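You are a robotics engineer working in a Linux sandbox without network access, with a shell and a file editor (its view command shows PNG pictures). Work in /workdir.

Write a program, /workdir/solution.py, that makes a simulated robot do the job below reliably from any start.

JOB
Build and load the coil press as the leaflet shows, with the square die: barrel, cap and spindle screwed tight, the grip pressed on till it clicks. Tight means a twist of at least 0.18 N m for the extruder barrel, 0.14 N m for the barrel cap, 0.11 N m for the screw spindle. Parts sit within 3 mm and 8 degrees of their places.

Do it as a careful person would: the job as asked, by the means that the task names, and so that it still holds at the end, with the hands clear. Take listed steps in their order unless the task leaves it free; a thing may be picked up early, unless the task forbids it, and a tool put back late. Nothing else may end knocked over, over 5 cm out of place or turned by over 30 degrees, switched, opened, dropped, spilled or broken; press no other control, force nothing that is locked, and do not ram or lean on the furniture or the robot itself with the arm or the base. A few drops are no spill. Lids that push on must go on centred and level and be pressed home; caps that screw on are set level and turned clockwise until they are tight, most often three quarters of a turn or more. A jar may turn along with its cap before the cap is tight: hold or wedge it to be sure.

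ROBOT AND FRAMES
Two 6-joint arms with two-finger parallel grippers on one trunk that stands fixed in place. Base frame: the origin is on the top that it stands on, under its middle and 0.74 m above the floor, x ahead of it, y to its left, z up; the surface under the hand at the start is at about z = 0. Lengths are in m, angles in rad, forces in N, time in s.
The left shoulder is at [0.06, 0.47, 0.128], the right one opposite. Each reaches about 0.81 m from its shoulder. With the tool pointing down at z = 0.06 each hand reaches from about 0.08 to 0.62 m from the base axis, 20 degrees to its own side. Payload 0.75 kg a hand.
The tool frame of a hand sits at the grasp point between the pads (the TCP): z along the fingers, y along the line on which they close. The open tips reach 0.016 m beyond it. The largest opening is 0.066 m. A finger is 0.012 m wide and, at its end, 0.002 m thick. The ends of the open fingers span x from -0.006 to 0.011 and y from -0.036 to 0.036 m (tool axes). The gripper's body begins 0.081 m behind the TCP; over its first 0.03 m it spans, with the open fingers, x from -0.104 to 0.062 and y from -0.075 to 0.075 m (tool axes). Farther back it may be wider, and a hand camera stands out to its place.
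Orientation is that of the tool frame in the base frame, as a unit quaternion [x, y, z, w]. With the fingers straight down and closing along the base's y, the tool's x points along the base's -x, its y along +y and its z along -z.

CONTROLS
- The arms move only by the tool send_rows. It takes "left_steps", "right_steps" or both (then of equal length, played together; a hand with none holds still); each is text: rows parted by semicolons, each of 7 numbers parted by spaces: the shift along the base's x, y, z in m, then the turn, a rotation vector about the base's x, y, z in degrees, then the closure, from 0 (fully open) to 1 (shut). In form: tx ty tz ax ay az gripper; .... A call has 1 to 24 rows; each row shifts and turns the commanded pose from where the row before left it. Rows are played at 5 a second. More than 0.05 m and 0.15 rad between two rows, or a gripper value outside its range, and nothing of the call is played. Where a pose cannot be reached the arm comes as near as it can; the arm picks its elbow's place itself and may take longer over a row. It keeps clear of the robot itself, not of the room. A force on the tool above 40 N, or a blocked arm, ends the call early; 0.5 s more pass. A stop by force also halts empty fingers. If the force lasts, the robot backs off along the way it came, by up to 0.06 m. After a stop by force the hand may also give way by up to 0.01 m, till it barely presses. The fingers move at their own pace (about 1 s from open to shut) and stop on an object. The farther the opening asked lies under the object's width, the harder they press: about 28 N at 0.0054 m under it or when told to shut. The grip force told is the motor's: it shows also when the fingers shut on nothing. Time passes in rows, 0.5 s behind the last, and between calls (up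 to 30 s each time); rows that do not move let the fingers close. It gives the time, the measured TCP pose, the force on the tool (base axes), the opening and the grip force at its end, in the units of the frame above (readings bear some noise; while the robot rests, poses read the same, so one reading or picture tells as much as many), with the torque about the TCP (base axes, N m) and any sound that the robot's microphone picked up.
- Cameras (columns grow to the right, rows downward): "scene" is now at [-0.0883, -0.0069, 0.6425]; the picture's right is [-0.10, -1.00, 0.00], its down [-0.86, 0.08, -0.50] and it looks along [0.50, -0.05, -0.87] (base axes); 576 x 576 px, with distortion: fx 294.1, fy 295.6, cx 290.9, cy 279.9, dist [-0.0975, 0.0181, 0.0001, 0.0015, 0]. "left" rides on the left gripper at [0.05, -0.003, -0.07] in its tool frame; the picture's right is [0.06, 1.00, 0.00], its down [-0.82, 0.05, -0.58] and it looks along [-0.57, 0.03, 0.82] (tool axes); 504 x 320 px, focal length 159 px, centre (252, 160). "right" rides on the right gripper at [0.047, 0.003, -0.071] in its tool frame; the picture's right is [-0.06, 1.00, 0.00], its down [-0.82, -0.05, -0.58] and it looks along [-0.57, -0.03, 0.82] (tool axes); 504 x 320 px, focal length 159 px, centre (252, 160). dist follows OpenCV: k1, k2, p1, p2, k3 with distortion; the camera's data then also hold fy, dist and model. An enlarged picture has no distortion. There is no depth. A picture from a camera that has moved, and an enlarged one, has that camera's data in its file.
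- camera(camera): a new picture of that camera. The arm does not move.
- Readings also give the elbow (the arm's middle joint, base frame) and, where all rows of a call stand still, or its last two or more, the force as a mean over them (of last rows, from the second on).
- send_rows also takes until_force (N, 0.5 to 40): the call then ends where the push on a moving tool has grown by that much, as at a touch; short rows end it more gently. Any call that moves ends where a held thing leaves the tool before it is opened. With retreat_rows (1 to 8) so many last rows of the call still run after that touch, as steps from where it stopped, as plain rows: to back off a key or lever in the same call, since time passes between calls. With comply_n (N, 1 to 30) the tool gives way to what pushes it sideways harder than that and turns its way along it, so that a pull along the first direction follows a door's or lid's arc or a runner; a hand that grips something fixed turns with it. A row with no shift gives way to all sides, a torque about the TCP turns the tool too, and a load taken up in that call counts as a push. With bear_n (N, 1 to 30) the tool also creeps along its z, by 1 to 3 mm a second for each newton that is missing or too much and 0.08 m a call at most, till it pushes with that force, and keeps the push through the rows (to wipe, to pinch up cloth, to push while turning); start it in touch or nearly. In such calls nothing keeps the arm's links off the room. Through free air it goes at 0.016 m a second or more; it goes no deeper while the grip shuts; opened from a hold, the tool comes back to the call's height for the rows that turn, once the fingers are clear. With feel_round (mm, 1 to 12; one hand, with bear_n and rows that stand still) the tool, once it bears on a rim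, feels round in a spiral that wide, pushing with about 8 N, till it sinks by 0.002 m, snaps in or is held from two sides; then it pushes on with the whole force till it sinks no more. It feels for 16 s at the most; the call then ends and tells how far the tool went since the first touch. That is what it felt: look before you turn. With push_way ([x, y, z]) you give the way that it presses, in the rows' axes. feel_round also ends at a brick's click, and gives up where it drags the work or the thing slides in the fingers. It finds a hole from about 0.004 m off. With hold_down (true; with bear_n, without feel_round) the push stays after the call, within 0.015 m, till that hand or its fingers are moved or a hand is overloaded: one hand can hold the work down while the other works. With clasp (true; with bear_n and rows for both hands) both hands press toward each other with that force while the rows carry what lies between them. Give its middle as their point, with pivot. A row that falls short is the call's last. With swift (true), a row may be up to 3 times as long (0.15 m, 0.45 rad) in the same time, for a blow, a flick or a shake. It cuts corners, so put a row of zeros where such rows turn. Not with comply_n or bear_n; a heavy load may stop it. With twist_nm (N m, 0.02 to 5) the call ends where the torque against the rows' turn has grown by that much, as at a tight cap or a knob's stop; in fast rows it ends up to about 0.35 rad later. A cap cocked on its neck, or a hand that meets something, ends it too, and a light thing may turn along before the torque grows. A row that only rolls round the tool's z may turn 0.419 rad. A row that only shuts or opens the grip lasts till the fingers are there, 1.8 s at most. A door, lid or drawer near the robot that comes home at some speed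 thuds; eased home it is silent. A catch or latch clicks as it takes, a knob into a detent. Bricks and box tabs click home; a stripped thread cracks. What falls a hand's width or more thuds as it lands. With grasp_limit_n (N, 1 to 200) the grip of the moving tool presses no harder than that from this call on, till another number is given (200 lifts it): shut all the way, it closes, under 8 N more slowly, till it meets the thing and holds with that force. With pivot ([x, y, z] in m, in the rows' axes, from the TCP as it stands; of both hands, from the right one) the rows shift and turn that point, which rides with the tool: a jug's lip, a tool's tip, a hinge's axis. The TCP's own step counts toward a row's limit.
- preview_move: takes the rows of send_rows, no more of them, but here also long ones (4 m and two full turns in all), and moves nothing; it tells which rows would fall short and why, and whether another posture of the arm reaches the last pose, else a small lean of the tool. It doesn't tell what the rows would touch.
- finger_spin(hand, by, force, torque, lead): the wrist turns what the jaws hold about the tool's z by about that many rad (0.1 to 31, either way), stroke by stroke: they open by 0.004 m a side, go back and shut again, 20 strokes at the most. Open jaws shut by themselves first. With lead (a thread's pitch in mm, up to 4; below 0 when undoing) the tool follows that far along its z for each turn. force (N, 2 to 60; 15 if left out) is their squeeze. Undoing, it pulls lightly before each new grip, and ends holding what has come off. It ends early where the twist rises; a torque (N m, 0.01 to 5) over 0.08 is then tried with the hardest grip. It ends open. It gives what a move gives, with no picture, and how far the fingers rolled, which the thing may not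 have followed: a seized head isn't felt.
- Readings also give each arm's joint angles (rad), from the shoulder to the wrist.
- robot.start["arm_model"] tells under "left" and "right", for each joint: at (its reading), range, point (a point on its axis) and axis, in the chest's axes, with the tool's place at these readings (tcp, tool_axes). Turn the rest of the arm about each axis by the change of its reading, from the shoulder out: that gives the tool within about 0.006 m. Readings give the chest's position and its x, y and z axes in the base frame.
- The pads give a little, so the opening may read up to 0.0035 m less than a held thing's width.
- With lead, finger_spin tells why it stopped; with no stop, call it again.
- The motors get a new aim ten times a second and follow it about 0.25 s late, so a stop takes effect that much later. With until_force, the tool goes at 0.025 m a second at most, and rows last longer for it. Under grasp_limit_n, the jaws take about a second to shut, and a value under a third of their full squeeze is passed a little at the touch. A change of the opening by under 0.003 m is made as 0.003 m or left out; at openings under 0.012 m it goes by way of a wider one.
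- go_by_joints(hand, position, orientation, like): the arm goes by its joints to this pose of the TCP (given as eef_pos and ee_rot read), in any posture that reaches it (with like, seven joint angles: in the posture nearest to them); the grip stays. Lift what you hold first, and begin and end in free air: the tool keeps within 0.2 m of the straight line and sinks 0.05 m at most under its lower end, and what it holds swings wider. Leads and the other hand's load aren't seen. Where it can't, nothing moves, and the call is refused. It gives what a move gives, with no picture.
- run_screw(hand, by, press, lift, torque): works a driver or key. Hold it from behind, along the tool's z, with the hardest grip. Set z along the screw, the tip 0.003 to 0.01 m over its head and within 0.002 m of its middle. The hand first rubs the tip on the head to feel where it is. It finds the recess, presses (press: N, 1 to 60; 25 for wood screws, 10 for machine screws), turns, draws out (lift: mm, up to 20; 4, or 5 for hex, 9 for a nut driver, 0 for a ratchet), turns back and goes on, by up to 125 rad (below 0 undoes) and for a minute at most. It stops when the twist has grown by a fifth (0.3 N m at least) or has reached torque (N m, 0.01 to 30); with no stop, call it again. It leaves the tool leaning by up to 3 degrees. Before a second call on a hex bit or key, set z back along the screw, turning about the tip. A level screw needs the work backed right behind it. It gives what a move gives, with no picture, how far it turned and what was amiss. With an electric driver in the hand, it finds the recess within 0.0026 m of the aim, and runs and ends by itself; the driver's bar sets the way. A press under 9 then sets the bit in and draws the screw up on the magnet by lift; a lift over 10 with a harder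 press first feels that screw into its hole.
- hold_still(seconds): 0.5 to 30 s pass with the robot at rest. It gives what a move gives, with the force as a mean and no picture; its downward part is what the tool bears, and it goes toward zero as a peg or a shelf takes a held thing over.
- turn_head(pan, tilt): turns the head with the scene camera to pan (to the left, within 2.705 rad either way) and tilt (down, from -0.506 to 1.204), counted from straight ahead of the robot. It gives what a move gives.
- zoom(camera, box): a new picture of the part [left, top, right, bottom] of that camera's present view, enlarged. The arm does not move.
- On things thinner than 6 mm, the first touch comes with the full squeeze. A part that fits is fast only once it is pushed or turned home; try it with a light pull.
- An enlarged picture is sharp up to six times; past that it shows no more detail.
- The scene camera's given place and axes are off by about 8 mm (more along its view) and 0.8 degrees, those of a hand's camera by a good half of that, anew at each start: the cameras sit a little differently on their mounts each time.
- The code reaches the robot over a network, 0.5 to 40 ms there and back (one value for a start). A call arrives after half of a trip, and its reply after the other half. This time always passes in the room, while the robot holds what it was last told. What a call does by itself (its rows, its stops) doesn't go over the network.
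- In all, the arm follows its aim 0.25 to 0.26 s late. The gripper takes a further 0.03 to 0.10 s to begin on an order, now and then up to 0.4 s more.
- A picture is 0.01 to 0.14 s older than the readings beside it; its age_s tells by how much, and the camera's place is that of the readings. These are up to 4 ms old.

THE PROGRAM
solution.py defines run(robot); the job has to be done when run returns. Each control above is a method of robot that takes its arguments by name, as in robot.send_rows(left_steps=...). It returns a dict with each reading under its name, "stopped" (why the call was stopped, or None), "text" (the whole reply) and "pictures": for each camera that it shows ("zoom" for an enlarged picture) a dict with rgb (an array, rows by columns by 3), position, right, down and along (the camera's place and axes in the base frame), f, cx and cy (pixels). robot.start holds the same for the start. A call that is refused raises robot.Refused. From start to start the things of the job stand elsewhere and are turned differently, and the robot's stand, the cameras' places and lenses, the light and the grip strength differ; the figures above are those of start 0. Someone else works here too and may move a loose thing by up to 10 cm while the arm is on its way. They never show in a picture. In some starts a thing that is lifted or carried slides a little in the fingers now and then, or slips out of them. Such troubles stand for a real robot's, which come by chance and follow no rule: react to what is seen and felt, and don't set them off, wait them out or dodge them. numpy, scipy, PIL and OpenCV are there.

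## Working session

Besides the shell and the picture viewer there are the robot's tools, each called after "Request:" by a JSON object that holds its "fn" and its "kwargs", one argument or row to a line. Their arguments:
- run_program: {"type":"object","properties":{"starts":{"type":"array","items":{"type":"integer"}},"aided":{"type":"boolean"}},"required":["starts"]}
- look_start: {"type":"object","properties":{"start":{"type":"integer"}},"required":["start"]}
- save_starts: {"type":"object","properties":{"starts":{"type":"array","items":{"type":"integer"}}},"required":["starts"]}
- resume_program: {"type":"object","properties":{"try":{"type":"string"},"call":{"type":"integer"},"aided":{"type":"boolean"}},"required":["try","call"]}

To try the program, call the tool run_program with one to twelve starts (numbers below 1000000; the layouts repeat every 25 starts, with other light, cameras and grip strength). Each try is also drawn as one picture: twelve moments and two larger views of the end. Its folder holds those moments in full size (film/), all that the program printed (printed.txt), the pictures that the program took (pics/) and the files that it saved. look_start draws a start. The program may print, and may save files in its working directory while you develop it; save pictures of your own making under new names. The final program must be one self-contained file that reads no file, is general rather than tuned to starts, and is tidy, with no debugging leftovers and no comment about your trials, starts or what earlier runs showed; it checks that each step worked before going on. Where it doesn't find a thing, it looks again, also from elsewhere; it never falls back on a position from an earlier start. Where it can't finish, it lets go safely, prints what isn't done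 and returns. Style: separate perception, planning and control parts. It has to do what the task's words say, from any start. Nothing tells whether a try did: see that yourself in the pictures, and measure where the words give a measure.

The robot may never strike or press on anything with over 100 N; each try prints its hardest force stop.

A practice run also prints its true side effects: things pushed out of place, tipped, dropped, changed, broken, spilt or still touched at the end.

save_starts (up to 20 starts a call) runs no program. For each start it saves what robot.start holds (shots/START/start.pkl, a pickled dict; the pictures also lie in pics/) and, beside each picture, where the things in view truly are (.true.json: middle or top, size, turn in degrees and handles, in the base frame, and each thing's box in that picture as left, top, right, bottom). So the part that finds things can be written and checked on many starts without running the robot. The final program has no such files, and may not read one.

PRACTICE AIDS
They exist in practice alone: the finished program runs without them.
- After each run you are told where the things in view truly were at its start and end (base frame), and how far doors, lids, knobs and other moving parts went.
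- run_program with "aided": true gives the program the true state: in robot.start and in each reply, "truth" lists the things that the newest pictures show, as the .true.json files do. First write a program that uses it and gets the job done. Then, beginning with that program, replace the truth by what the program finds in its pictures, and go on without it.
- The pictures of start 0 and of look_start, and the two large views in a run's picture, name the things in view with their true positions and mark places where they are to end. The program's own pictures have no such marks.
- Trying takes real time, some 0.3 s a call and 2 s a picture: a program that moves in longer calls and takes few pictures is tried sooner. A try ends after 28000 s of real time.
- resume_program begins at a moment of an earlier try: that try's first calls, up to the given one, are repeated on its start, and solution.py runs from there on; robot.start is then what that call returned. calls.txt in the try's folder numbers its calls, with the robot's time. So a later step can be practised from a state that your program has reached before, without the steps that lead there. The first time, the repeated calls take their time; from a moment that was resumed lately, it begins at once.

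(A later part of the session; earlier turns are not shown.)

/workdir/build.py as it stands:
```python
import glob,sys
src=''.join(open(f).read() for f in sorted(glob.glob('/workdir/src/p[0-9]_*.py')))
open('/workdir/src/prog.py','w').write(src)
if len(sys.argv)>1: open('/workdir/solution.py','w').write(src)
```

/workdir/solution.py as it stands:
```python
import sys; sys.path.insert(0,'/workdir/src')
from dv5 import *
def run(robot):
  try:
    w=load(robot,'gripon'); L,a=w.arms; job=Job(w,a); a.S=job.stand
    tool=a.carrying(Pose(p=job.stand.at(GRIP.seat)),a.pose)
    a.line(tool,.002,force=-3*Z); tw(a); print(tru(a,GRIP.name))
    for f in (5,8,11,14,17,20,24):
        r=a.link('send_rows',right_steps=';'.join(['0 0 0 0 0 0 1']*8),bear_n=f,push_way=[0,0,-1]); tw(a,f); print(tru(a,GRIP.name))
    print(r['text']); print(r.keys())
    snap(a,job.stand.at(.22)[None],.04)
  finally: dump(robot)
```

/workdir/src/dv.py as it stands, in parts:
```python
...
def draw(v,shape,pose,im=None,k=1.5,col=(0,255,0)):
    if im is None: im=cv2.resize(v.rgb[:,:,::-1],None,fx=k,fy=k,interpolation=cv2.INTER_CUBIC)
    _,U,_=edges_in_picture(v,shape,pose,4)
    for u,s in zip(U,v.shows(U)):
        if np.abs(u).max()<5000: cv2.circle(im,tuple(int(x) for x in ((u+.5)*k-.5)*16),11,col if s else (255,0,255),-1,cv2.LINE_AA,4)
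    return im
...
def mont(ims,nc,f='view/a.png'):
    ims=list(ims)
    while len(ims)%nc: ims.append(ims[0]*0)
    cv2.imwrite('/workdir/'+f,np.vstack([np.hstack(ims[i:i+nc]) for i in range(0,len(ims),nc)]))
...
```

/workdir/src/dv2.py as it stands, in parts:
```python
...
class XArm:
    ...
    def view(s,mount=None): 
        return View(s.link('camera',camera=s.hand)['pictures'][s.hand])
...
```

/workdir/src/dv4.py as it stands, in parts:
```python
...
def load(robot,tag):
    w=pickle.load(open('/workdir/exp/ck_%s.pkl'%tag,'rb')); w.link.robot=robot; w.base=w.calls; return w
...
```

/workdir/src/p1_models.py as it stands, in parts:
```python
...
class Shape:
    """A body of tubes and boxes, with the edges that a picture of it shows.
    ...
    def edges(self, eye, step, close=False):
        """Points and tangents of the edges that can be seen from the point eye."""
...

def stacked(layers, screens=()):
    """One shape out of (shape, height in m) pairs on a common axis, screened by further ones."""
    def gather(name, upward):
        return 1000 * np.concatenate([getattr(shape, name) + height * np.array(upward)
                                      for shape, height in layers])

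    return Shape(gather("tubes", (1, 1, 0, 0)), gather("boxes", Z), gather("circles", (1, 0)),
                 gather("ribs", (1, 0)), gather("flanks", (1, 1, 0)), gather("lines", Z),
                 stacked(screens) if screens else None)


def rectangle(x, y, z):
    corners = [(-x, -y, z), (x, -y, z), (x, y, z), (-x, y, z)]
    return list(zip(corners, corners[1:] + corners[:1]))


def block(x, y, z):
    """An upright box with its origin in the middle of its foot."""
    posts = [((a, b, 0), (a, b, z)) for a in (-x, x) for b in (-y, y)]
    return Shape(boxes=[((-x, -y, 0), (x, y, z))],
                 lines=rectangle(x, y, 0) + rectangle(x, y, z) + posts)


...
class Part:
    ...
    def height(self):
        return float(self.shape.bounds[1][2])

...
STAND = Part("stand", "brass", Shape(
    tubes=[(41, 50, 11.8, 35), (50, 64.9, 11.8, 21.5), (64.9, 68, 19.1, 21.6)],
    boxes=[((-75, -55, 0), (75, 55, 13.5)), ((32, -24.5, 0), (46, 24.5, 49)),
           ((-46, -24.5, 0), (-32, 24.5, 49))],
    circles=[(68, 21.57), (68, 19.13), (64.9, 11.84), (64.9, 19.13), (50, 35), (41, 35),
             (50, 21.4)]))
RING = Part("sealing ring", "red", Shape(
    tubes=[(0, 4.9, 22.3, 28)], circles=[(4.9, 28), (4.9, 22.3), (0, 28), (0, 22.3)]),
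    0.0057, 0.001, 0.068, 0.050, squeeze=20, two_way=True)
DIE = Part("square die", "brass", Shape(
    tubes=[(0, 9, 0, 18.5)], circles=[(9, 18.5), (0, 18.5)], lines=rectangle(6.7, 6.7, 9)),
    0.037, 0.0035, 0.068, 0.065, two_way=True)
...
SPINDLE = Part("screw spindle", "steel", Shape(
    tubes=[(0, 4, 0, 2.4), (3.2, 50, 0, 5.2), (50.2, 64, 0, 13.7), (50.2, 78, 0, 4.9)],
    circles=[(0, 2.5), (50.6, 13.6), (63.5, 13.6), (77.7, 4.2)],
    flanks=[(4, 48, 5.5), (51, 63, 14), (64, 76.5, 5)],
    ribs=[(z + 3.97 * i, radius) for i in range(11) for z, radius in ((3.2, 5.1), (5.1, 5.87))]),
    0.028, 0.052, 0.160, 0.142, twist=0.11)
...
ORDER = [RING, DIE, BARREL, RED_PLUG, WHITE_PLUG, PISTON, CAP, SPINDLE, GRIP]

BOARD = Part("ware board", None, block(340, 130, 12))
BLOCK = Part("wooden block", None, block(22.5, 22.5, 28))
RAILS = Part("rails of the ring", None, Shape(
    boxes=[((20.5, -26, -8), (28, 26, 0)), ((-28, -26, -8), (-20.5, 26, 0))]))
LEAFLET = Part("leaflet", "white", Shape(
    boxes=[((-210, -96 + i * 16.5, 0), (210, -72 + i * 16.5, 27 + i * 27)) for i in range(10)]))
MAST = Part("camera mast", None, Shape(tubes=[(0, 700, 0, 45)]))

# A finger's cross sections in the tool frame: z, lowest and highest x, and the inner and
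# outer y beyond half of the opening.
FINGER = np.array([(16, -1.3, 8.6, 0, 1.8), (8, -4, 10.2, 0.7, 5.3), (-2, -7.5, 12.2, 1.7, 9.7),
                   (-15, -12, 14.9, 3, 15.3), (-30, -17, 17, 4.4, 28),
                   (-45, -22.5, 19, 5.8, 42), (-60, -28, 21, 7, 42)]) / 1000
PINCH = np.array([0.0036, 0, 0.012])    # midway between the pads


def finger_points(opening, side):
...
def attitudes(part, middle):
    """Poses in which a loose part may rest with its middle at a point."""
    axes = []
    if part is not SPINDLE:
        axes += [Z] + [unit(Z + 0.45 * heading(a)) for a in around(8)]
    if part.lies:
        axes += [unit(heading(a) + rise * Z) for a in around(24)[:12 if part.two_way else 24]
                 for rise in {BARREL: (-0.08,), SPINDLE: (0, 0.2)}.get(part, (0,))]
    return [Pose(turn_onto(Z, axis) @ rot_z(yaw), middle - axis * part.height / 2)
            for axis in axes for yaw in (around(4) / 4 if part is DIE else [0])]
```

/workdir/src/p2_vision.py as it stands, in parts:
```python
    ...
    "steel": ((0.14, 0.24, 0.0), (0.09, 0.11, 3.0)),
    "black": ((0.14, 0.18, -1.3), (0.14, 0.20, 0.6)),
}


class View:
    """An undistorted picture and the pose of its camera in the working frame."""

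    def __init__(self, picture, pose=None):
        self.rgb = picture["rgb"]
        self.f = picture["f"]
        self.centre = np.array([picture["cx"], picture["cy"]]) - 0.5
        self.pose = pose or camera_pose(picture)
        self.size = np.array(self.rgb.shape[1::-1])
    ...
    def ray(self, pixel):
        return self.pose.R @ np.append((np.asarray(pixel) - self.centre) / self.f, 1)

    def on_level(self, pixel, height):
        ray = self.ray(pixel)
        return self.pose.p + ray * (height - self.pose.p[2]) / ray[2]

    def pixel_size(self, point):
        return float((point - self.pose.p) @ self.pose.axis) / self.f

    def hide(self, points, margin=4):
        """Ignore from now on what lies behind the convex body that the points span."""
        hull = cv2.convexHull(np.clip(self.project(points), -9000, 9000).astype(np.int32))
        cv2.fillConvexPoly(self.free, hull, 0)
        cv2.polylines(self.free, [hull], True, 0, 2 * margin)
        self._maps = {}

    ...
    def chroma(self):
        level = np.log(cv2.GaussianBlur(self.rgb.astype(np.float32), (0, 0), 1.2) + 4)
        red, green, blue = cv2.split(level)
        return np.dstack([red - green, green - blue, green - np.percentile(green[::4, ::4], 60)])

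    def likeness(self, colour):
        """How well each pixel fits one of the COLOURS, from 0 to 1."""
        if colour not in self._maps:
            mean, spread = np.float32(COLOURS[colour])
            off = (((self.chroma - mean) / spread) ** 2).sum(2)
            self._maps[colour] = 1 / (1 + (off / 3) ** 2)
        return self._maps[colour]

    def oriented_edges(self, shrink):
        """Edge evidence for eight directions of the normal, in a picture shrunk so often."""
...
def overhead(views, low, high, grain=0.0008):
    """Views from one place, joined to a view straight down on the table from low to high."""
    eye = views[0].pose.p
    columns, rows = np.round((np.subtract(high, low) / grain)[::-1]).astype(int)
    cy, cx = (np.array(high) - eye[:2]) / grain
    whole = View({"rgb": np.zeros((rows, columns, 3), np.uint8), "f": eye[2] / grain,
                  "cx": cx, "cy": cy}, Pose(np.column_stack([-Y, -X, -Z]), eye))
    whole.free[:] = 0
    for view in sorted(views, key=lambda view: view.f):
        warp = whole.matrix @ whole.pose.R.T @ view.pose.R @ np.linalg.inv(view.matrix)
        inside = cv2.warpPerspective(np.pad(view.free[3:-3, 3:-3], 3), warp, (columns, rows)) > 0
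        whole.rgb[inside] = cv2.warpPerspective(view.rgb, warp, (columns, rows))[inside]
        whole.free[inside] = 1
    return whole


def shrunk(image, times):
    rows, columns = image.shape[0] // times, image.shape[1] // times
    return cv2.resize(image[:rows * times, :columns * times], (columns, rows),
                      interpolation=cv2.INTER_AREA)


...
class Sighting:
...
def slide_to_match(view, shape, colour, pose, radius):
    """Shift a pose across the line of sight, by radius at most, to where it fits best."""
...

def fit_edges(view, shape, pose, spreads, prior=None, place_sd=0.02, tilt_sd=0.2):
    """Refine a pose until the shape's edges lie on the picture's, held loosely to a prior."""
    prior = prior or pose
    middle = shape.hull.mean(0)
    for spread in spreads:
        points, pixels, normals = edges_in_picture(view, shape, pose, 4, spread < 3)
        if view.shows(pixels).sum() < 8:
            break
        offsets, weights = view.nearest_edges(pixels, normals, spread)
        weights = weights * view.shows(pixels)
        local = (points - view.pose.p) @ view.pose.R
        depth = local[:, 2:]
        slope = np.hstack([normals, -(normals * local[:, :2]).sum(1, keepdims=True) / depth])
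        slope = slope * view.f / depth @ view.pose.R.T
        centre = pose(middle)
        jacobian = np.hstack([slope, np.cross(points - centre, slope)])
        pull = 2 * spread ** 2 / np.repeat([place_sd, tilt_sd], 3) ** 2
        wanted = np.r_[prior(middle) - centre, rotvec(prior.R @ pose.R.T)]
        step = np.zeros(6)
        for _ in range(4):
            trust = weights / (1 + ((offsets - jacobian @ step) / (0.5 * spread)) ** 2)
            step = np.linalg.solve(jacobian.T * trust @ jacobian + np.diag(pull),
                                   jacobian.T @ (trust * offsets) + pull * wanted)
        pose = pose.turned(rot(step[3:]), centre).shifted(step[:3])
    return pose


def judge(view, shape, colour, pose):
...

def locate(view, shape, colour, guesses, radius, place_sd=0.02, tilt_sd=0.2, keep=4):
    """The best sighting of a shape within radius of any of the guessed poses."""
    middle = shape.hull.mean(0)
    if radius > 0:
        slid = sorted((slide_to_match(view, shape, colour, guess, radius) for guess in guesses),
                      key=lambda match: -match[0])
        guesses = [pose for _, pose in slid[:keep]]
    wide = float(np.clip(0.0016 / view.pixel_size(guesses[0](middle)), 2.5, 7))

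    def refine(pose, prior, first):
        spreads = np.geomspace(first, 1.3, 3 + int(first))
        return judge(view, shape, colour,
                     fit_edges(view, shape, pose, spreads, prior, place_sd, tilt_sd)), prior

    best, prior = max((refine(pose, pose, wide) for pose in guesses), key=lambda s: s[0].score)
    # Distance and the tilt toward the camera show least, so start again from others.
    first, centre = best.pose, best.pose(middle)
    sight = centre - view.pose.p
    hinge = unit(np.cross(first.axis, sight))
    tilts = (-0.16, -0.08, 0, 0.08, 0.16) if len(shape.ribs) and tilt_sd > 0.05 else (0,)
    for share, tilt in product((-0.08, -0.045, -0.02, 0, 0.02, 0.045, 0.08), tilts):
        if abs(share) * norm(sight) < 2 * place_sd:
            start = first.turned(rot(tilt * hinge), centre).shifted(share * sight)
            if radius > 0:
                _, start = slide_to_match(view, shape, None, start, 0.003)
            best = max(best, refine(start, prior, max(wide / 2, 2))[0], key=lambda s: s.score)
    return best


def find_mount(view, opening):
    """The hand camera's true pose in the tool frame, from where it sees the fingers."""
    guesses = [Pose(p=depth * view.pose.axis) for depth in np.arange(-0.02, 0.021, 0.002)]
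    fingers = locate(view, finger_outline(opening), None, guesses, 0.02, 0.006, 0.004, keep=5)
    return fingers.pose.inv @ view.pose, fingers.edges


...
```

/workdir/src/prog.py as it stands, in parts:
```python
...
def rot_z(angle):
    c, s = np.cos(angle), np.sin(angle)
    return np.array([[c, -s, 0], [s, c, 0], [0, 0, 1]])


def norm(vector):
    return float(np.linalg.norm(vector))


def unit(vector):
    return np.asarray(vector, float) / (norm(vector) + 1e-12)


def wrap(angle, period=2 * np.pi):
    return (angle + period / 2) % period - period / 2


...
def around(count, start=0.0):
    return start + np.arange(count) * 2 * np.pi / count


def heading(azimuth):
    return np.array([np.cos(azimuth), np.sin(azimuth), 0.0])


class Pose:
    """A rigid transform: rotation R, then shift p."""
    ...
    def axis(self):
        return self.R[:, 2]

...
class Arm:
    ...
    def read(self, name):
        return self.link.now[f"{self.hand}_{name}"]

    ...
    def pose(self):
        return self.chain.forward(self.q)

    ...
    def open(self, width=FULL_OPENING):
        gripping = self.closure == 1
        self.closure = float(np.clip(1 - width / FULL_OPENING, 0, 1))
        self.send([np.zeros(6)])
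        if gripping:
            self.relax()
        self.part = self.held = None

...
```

View /workdir/view/a.png

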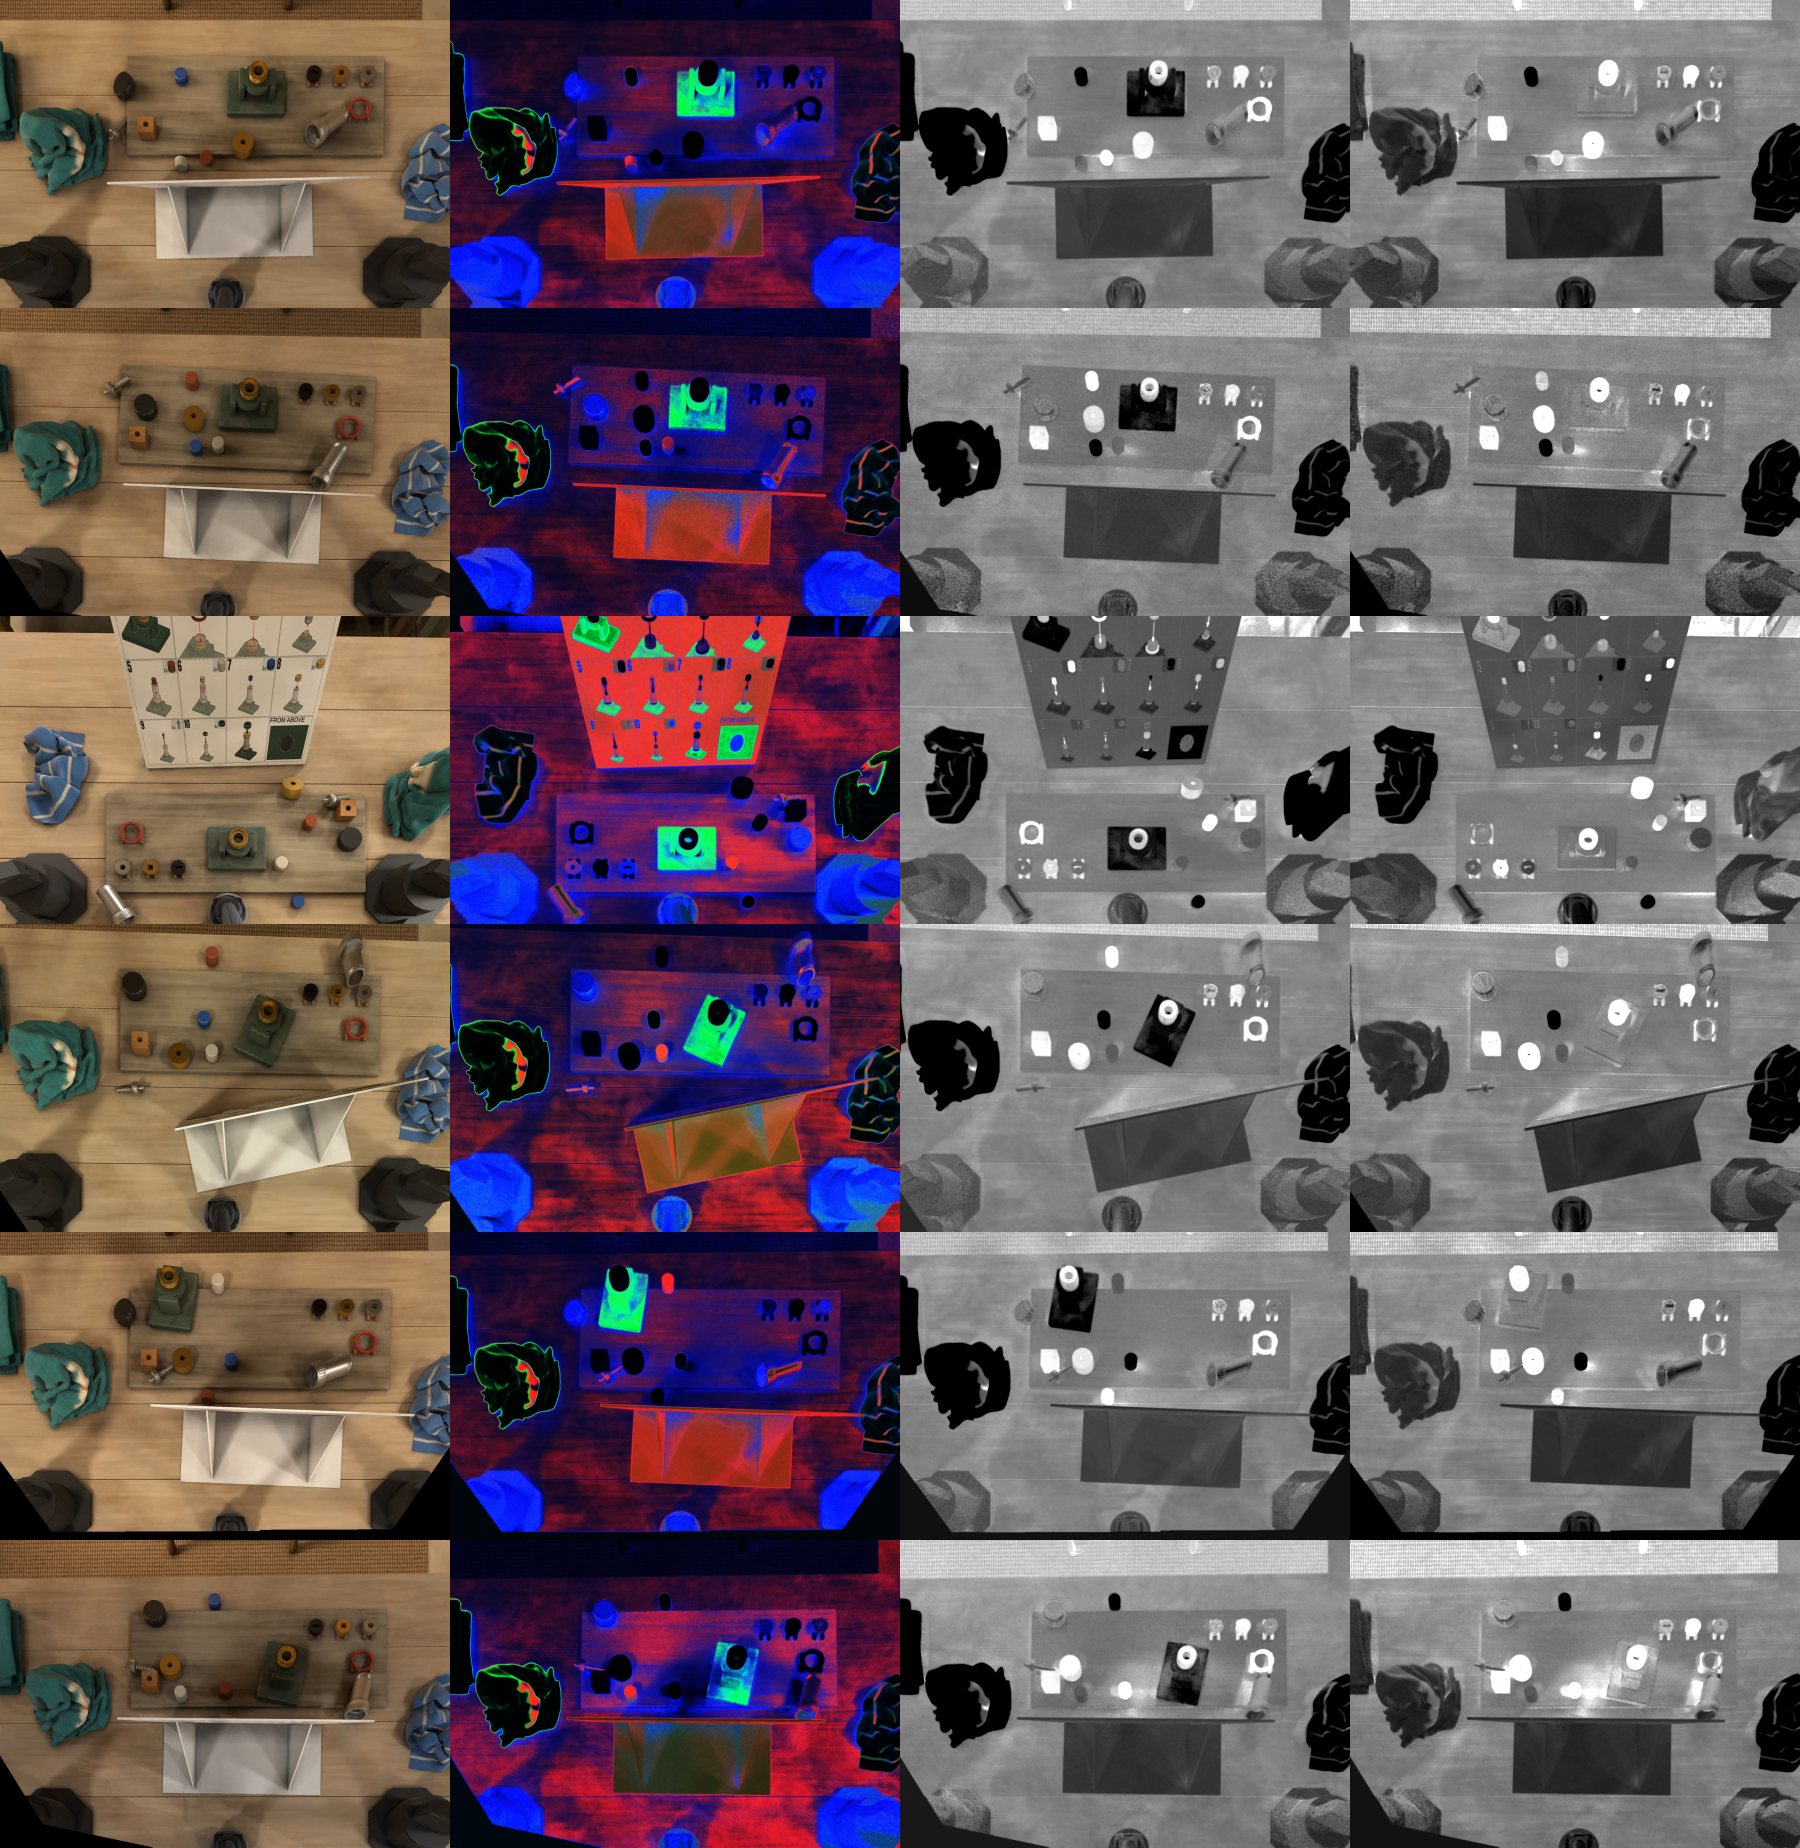

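```bash
cd /workdir
python - <<'E'
import re
p='src/p1_models.py'; s=open(p).read()
s=s.replace('''BOARD = Part("ware board", None, block(340, 130, 12))
BLOCK = Part("wooden block", None, block(22.5, 22.5, 28))
RAILS = Part("rails of the ring", None, Shape(
    boxes=[((20.5, -26, -8), (28, 26, 0)), ((-28, -26, -8), (-20.5, 26, 0))]))
LEAFLET = Part("leaflet", "white", Shape(
    boxes=[((-210, -96 + i * 16.5, 0), (210, -72 + i * 16.5, 27 + i * 27)) for i in range(10)]))
MAST = Part("camera mast", None, Shape(tubes=[(0, 700, 0, 45)]))
''','''BOARD = Part("ware board", None, block(340, 130, 12))
BLOCK = Part("wooden block", "wood", Shape(
    tubes=[(0, 28, 6, 22)], boxes=[((-22.5, -22.5, 0), (22.5, 22.5, 28))], circles=[(28, 6.5)],
    lines=1000 * block(22.5, 22.5, 28).lines), 0.05)
SPARE_DIES = [Part(name, colour, Shape(tubes=[(0, 9, 0, 18.5)], circles=[(9, 18.5), (0, 18.5)],
                                       lines=hole), 0.037)
              for name, colour, hole in [("round die", "steel", ()), ("strap die", "black", ())]]
RAILS = {part: Part("rails", None, block(26, 26, 8)) for part in (RING, DIE)}
LEAFLET = Part("leaflet", None, Shape(
    boxes=[((-215, -100 + i * 16.5, 0), (215, -72 + i * 16.5, 27 + i * 27)) for i in range(10)]))
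LEAFLET_EDGES = Shape(
    boxes=[((-210, -96, 0), (210, 96, 0.1))],
    lines=rectangle(210, 96, 3) + [((-210, 57, 264), (210, 57, 264))]
    + [((x, -96, 3), (x, 57, 264)) for x in (-210, 210)])
MAST = Part("camera mast", None, Shape(tubes=[(0, 700, 0, 30), (0, 40, 0, 52)]))
''')
s=s.replace('''def stacked(layers''','''class Heap:
    """Cloths on the table, as mounds over their outline in a grid whose cells are that wide."""

    def __init__(self, covered, cell):
        covered = covered.astype(np.uint8)
        outside, inside = (cv2.distanceTransform(m, cv2.DIST_L2, 5) for m in (1 - covered, covered))
        self.beyond, self.cell = (outside - inside) * cell, cell
        self.bounds = np.zeros(3), np.array([*np.multiply(covered.shape, cell), 0.12])

    def distance(self, points):
        cells = np.clip((points[:, :2] / self.cell).astype(int), 0, np.subtract(self.beyond.shape, 1))
        beyond = self.beyond[cells[:, 0], cells[:, 1]]
        return np.max([beyond, 0.7 * (points[:, 2] - 0.03 + beyond), points[:, 2] - 0.12], axis=0)


def stacked(layers''')
s=s.replace('''    if part is not SPINDLE:
        axes += [Z] + [unit(Z + 0.45 * heading(a)) for a in around(8)]
''','''    if part is not SPINDLE:
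        axes += [Z] + [unit(Z + 0.45 * heading(a)) for a in around(8) if part in ORDER]
''')
s=s.replace("for yaw in (around(4) / 4 if part is DIE else [0])]","for yaw in (around(5) / 4 if len(part.shape.lines) else [0])]")
open(p,'w').write(s)

p='src/p2_vision.py'; s=open(p).read()
s=s.replace('''    "black": ((0.14, 0.18, -1.3), (0.14, 0.20, 0.6)),
}
''','''    "black": ((0.14, 0.18, -1.3), (0.14, 0.20, 0.6)),
    "wood": ((0.52, 0.68, 0.0), (0.09, 0.14, 3.0)),
}
TABLE_HUE = np.float32([0.21, 0.32])

# How far a fit may stray from its guess: along the frame's axes, and about them.
FREE = np.array([0.02, 0.02, 0.02, 0.2, 0.2, 0.2])
CLOSE = np.array([0.004, 0.004, 0.004, 0.2, 0.2, 0.2])
RESTING = np.array([0.02, 0.02, 0.004, 0.2, 0.2, 0.2])
UPRIGHT = np.array([0.02, 0.02, 0.02, 0.005, 0.005, 0.2])
FLAT = np.array([0.05, 0.05, 0.002, 0.005, 0.005, 0.2])
''')
s=s.replace("def fit_edges(view, shape, pose, spreads, prior=None, place_sd=0.02, tilt_sd=0.2):","def fit_edges(view, shape, pose, spreads, prior, doubt):")
s=s.replace("    prior = prior or pose\n","")
s=s.replace("np.repeat([place_sd, tilt_sd], 3) ** 2","doubt ** 2")
s=s.replace("def locate(view, shape, colour, guesses, radius, place_sd=0.02, tilt_sd=0.2, keep=4):","def locate(view, shape, colour, guesses, radius, doubt=FREE, keep=4):")
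s=s.replace('''        return judge(view, shape, colour,
                     fit_edges(view, shape, pose, spreads, prior, place_sd, tilt_sd)), prior''','''        return judge(view, shape, colour, fit_edges(view, shape, pose, spreads, prior, doubt)), prior''')
s=s.replace("len(shape.ribs) and tilt_sd > 0.05","len(shape.ribs) and doubt is FREE").replace("< 2 * place_sd:","< 2 * doubt[2]:")
s=s.replace("guesses, 0.02, 0.006, 0.004, keep=5)","guesses, 0.02,\n                     np.repeat([0.006, 0.004], 3), keep=5)")
s=s.replace('''    for view in sorted(views, key=lambda view: view.f):
        warp =''','''    for view in sorted(views, key=lambda view: view.f):
        rgb = cv2.GaussianBlur(view.rgb, (0, 0), max(0.4 * view.f / whole.f, 0.3))
        warp =''').replace("cv2.warpPerspective(view.rgb, warp, (columns, rows))[inside]\n        whole.free[inside] = 1\n","""cv2.warpPerspective(rgb, warp, (columns, rows))[inside]
        whole.free[inside] = 1
    whole.chroma[..., :2] += TABLE_HUE - np.median(whole.chroma[whole.free > 0][::9, :2], axis=0)
""")
s=s.replace('''def find_mount(''','''def peaks(view, colour, size, count):
    """Pixels amid the patches, so many pixels wide, that have most of a colour and of edges."""
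    size = int(np.clip(size, 5, 150))
    busy = np.max(view.oriented_edges(2), axis=0)
    tint = shrunk(view.likeness(colour) * view.free, 2)
    worth = cv2.blur(tint, (size // 3 + 1,) * 2) * cv2.blur(busy, (2 * size // 3,) * 2)
    found = []
    for _ in range(count):
        _, _, _, pixel = cv2.minMaxLoc(worth)
        found.append(2 * np.array(pixel))
        cv2.circle(worth, pixel, int(0.45 * size), 0, -1)
    return found


def scan(view, part, floor, count=3):
    """The likeliest sightings of a loose part anywhere in a view; floor gives the support's height."""
    rise = min(part.height, part.width) / 2 + 0.008 * (part.height < 0.01)
    size = max(part.width, 0.036) / view.pixel_size(view.on_level(view.size / 2, 0))
    options = []
    for pixel in peaks(view, part.colour, size, 12 if part.colour in ("steel", "white") else 6):
        middle = view.on_level(pixel, floor(view.on_level(pixel, rise)) + rise)
        if view.ray(pixel)[2] < -0.3:
            options.append(sorted((slide_to_match(view, part.shape, part.colour, guess,
                                                  max(0.6 * part.height, 0.025))
                                   for guess in attitudes(part, middle)), key=lambda m: -m[0]))
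    options.sort(key=lambda matches: -matches[0][0])
    return [locate(view, part.shape, part.colour, [pose for _, pose in matches[:3]], 0, RESTING)
            for matches in options[:count]]


def find_flat(view, shape, point, radius, turn=np.pi, step=0.06):
    """A sighting of a shape that stands flat within radius of a point, turned any way."""
    guesses = [Pose(rot_z(yaw), point) for yaw in np.arange(0, turn, step)]
    return locate(view, shape, None, guesses, radius, FLAT, keep=8)


def patches(mask, least):
    """The connected patches of a mask that have more than so many pixels, the largest first."""
    mask = cv2.morphologyEx(mask.astype(np.uint8), cv2.MORPH_OPEN, np.ones((3, 3)))
    _, labels, stats, _ = cv2.connectedComponentsWithStats(mask)
    areas = stats[1:, cv2.CC_STAT_AREA]
    return [labels == 1 + i for i in np.argsort(-areas) if areas[i] > least]


def find_leaflet(table):
    """The leaflet in an overhead view: the largest pale patch begins at its near edge."""
    redness, yellowness = cv2.split(table.chroma[..., :2] - TABLE_HUE)
    for patch in patches((redness + yellowness < -0.1) & (redness > -0.22) & (table.free > 0), 2000):
        ways = np.array([table.on_level(pixel, 0) for pixel in np.argwhere(patch)[::10, ::-1]])
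        ways -= table.pose.p * [1, 1, 0]
        near = np.linalg.norm(ways, axis=1).min()
        point = table.pose.p * [1, 1, 0] + unit(ways.mean(0)) * (near + 0.096)
        return find_flat(table, LEAFLET_EDGES, point, 0.08, 2 * np.pi)
    return Sighting(Pose())


def find_cloths(table):
    """Whatever is large, and greener or bluer than wood, in an overhead view; and its pose."""
    odd = (table.chroma[..., 0] < TABLE_HUE[0] - 0.25) & (table.free > 0)
    covered = np.zeros(odd.shape, np.uint8)
    for patch in patches(cv2.morphologyEx(odd.astype(np.uint8), cv2.MORPH_CLOSE, np.ones((7, 7))), 400):
        covered[patch] = 1
    corner = table.on_level((0, 0), 0)
    cell = norm(table.on_level((1, 0), 0) - corner)
    return Part("cloths", None, Heap(covered, cell)), Pose(rot_z(np.pi), corner)


def find_mount(''')
open(p,'w').write(s)
E
python build.py; cat > exp/h3.py <<'E'
import sys; sys.path.insert(0,'/workdir/src')
from dv import *
ims=[]
for s in (0,3,8,10,15,17):
    v0=pickle.load(open(f'runs/033_start{s}/table.pkl','rb'))
    T={t['name']:t for t in json.load(open(f'shots/{s}/pics/000_scene.true.json'))['things']}
    t=time.time()
    lo,hi=(-0.02,-0.6),(0.8,0.6)
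    v=overhead([v0],lo,hi); c=overhead([v0],lo,hi,0.003)
    L=find_leaflet(c); t1=time.time()
    for u in (v,c): u.hide(L.pose(np.vstack([LEAFLET_EDGES.lines.reshape(-1,3)])),2)
    B=find_flat(c,BOARD.shape,np.array([.39,0,0]),.33); B=locate(v,BOARD.shape,None,[B.pose],.005,FLAT); B2=locate(v,BOARD.shape,None,[B.pose],0,FREE); t2=time.time()
    O=stacked([(STAND.shape,0),(block(75,55,13.5),0)])
    S=max((find_flat(v,O,v.on_level(px,.03)-.018*Z,.04,step=.13) for px in peaks(v,'green',110,2)),key=lambda s:s.score); t3=time.time()
    e=lambda n,P:'%s y%.1f'%((P.p-T[n]['centre'])[:2]*1000,np.degrees(wrap(P.yaw-np.radians(T[n]['yaw']),np.pi))) if n in T else '?'
    print(s,'leaf',e('coil press leaflet',L.pose),'%.2f'%L.edges,'board',e('coil press ware board',B.pose),'%.2f %.2f'%(B.edges,B2.edges),B2.pose.p[2]*1000,np.degrees(B2.pose.axis[:2]),'stand',e('extruder stand',S.pose),'%.2f'%S.edges,'t %.1f %.1f %.1f'%(t1-t,t2-t1,t3-t2))
    im=draw(v,LEAFLET_EDGES,L.pose,k=.6); draw(v,BOARD.shape,B2.pose,im,.6); draw(v,O,S.pose,im,.6); ims.append(im)
mont(ims,2)
E
python exp/h3.py
```

```text
0 leaf [ 1.95 -3.49] y0.4 0.79 board [ 1.85 -7.16] y-0.3 0.60 0.61 -12.625183074705493 [-0.78  0.09] stand [ 2.42 -4.87] y-0.2 0.58 t 0.7 1.4 1.2
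3 leaf [-10.6   13.62] y-1.4 0.73 board [-12.47  17.41] y-0.7 0.52 0.71 -15.440109242199298 [0.07 0.09] stand [-14.75  13.9 ] y0.1 0.48 t 0.4 1.2 1.5
8 leaf [ 0.19 -4.22] y-0.5 0.58 board [ 1.07 -4.49] y0.1 0.54 0.55 -0.26715239381573036 [-0.55 -0.78] stand [ 2.09 -6.06] y-0.9 0.59 t 0.6 1.1 1.5
10 leaf [14.89  7.36] y-0.5 0.80 board [16.14  6.97] y-0.7 0.66 0.67 1.2396839407517237 [-0.34 -0.81] stand [17.14  4.63] y-0.3 0.59 t 0.6 1.1 1.5
15 leaf [ -1.6  -15.57] y-0.1 0.93 board [ -2.46 -16.4 ] y0.2 0.64 0.66 -0.8251215100870025 [0.22 0.87] stand [  0.84 -15.39] y-0.1 0.51 t 0.6 1.1 1.4
17 leaf [-27.39 -12.75] y0.3 0.88 board [-29.56 -10.81] y0.3 0.44 0.60 -12.35469270436735 [1.29 0.84] stand [-27.2  -11.54] y0.8 0.55 t 0.4 0.8 1.3
```

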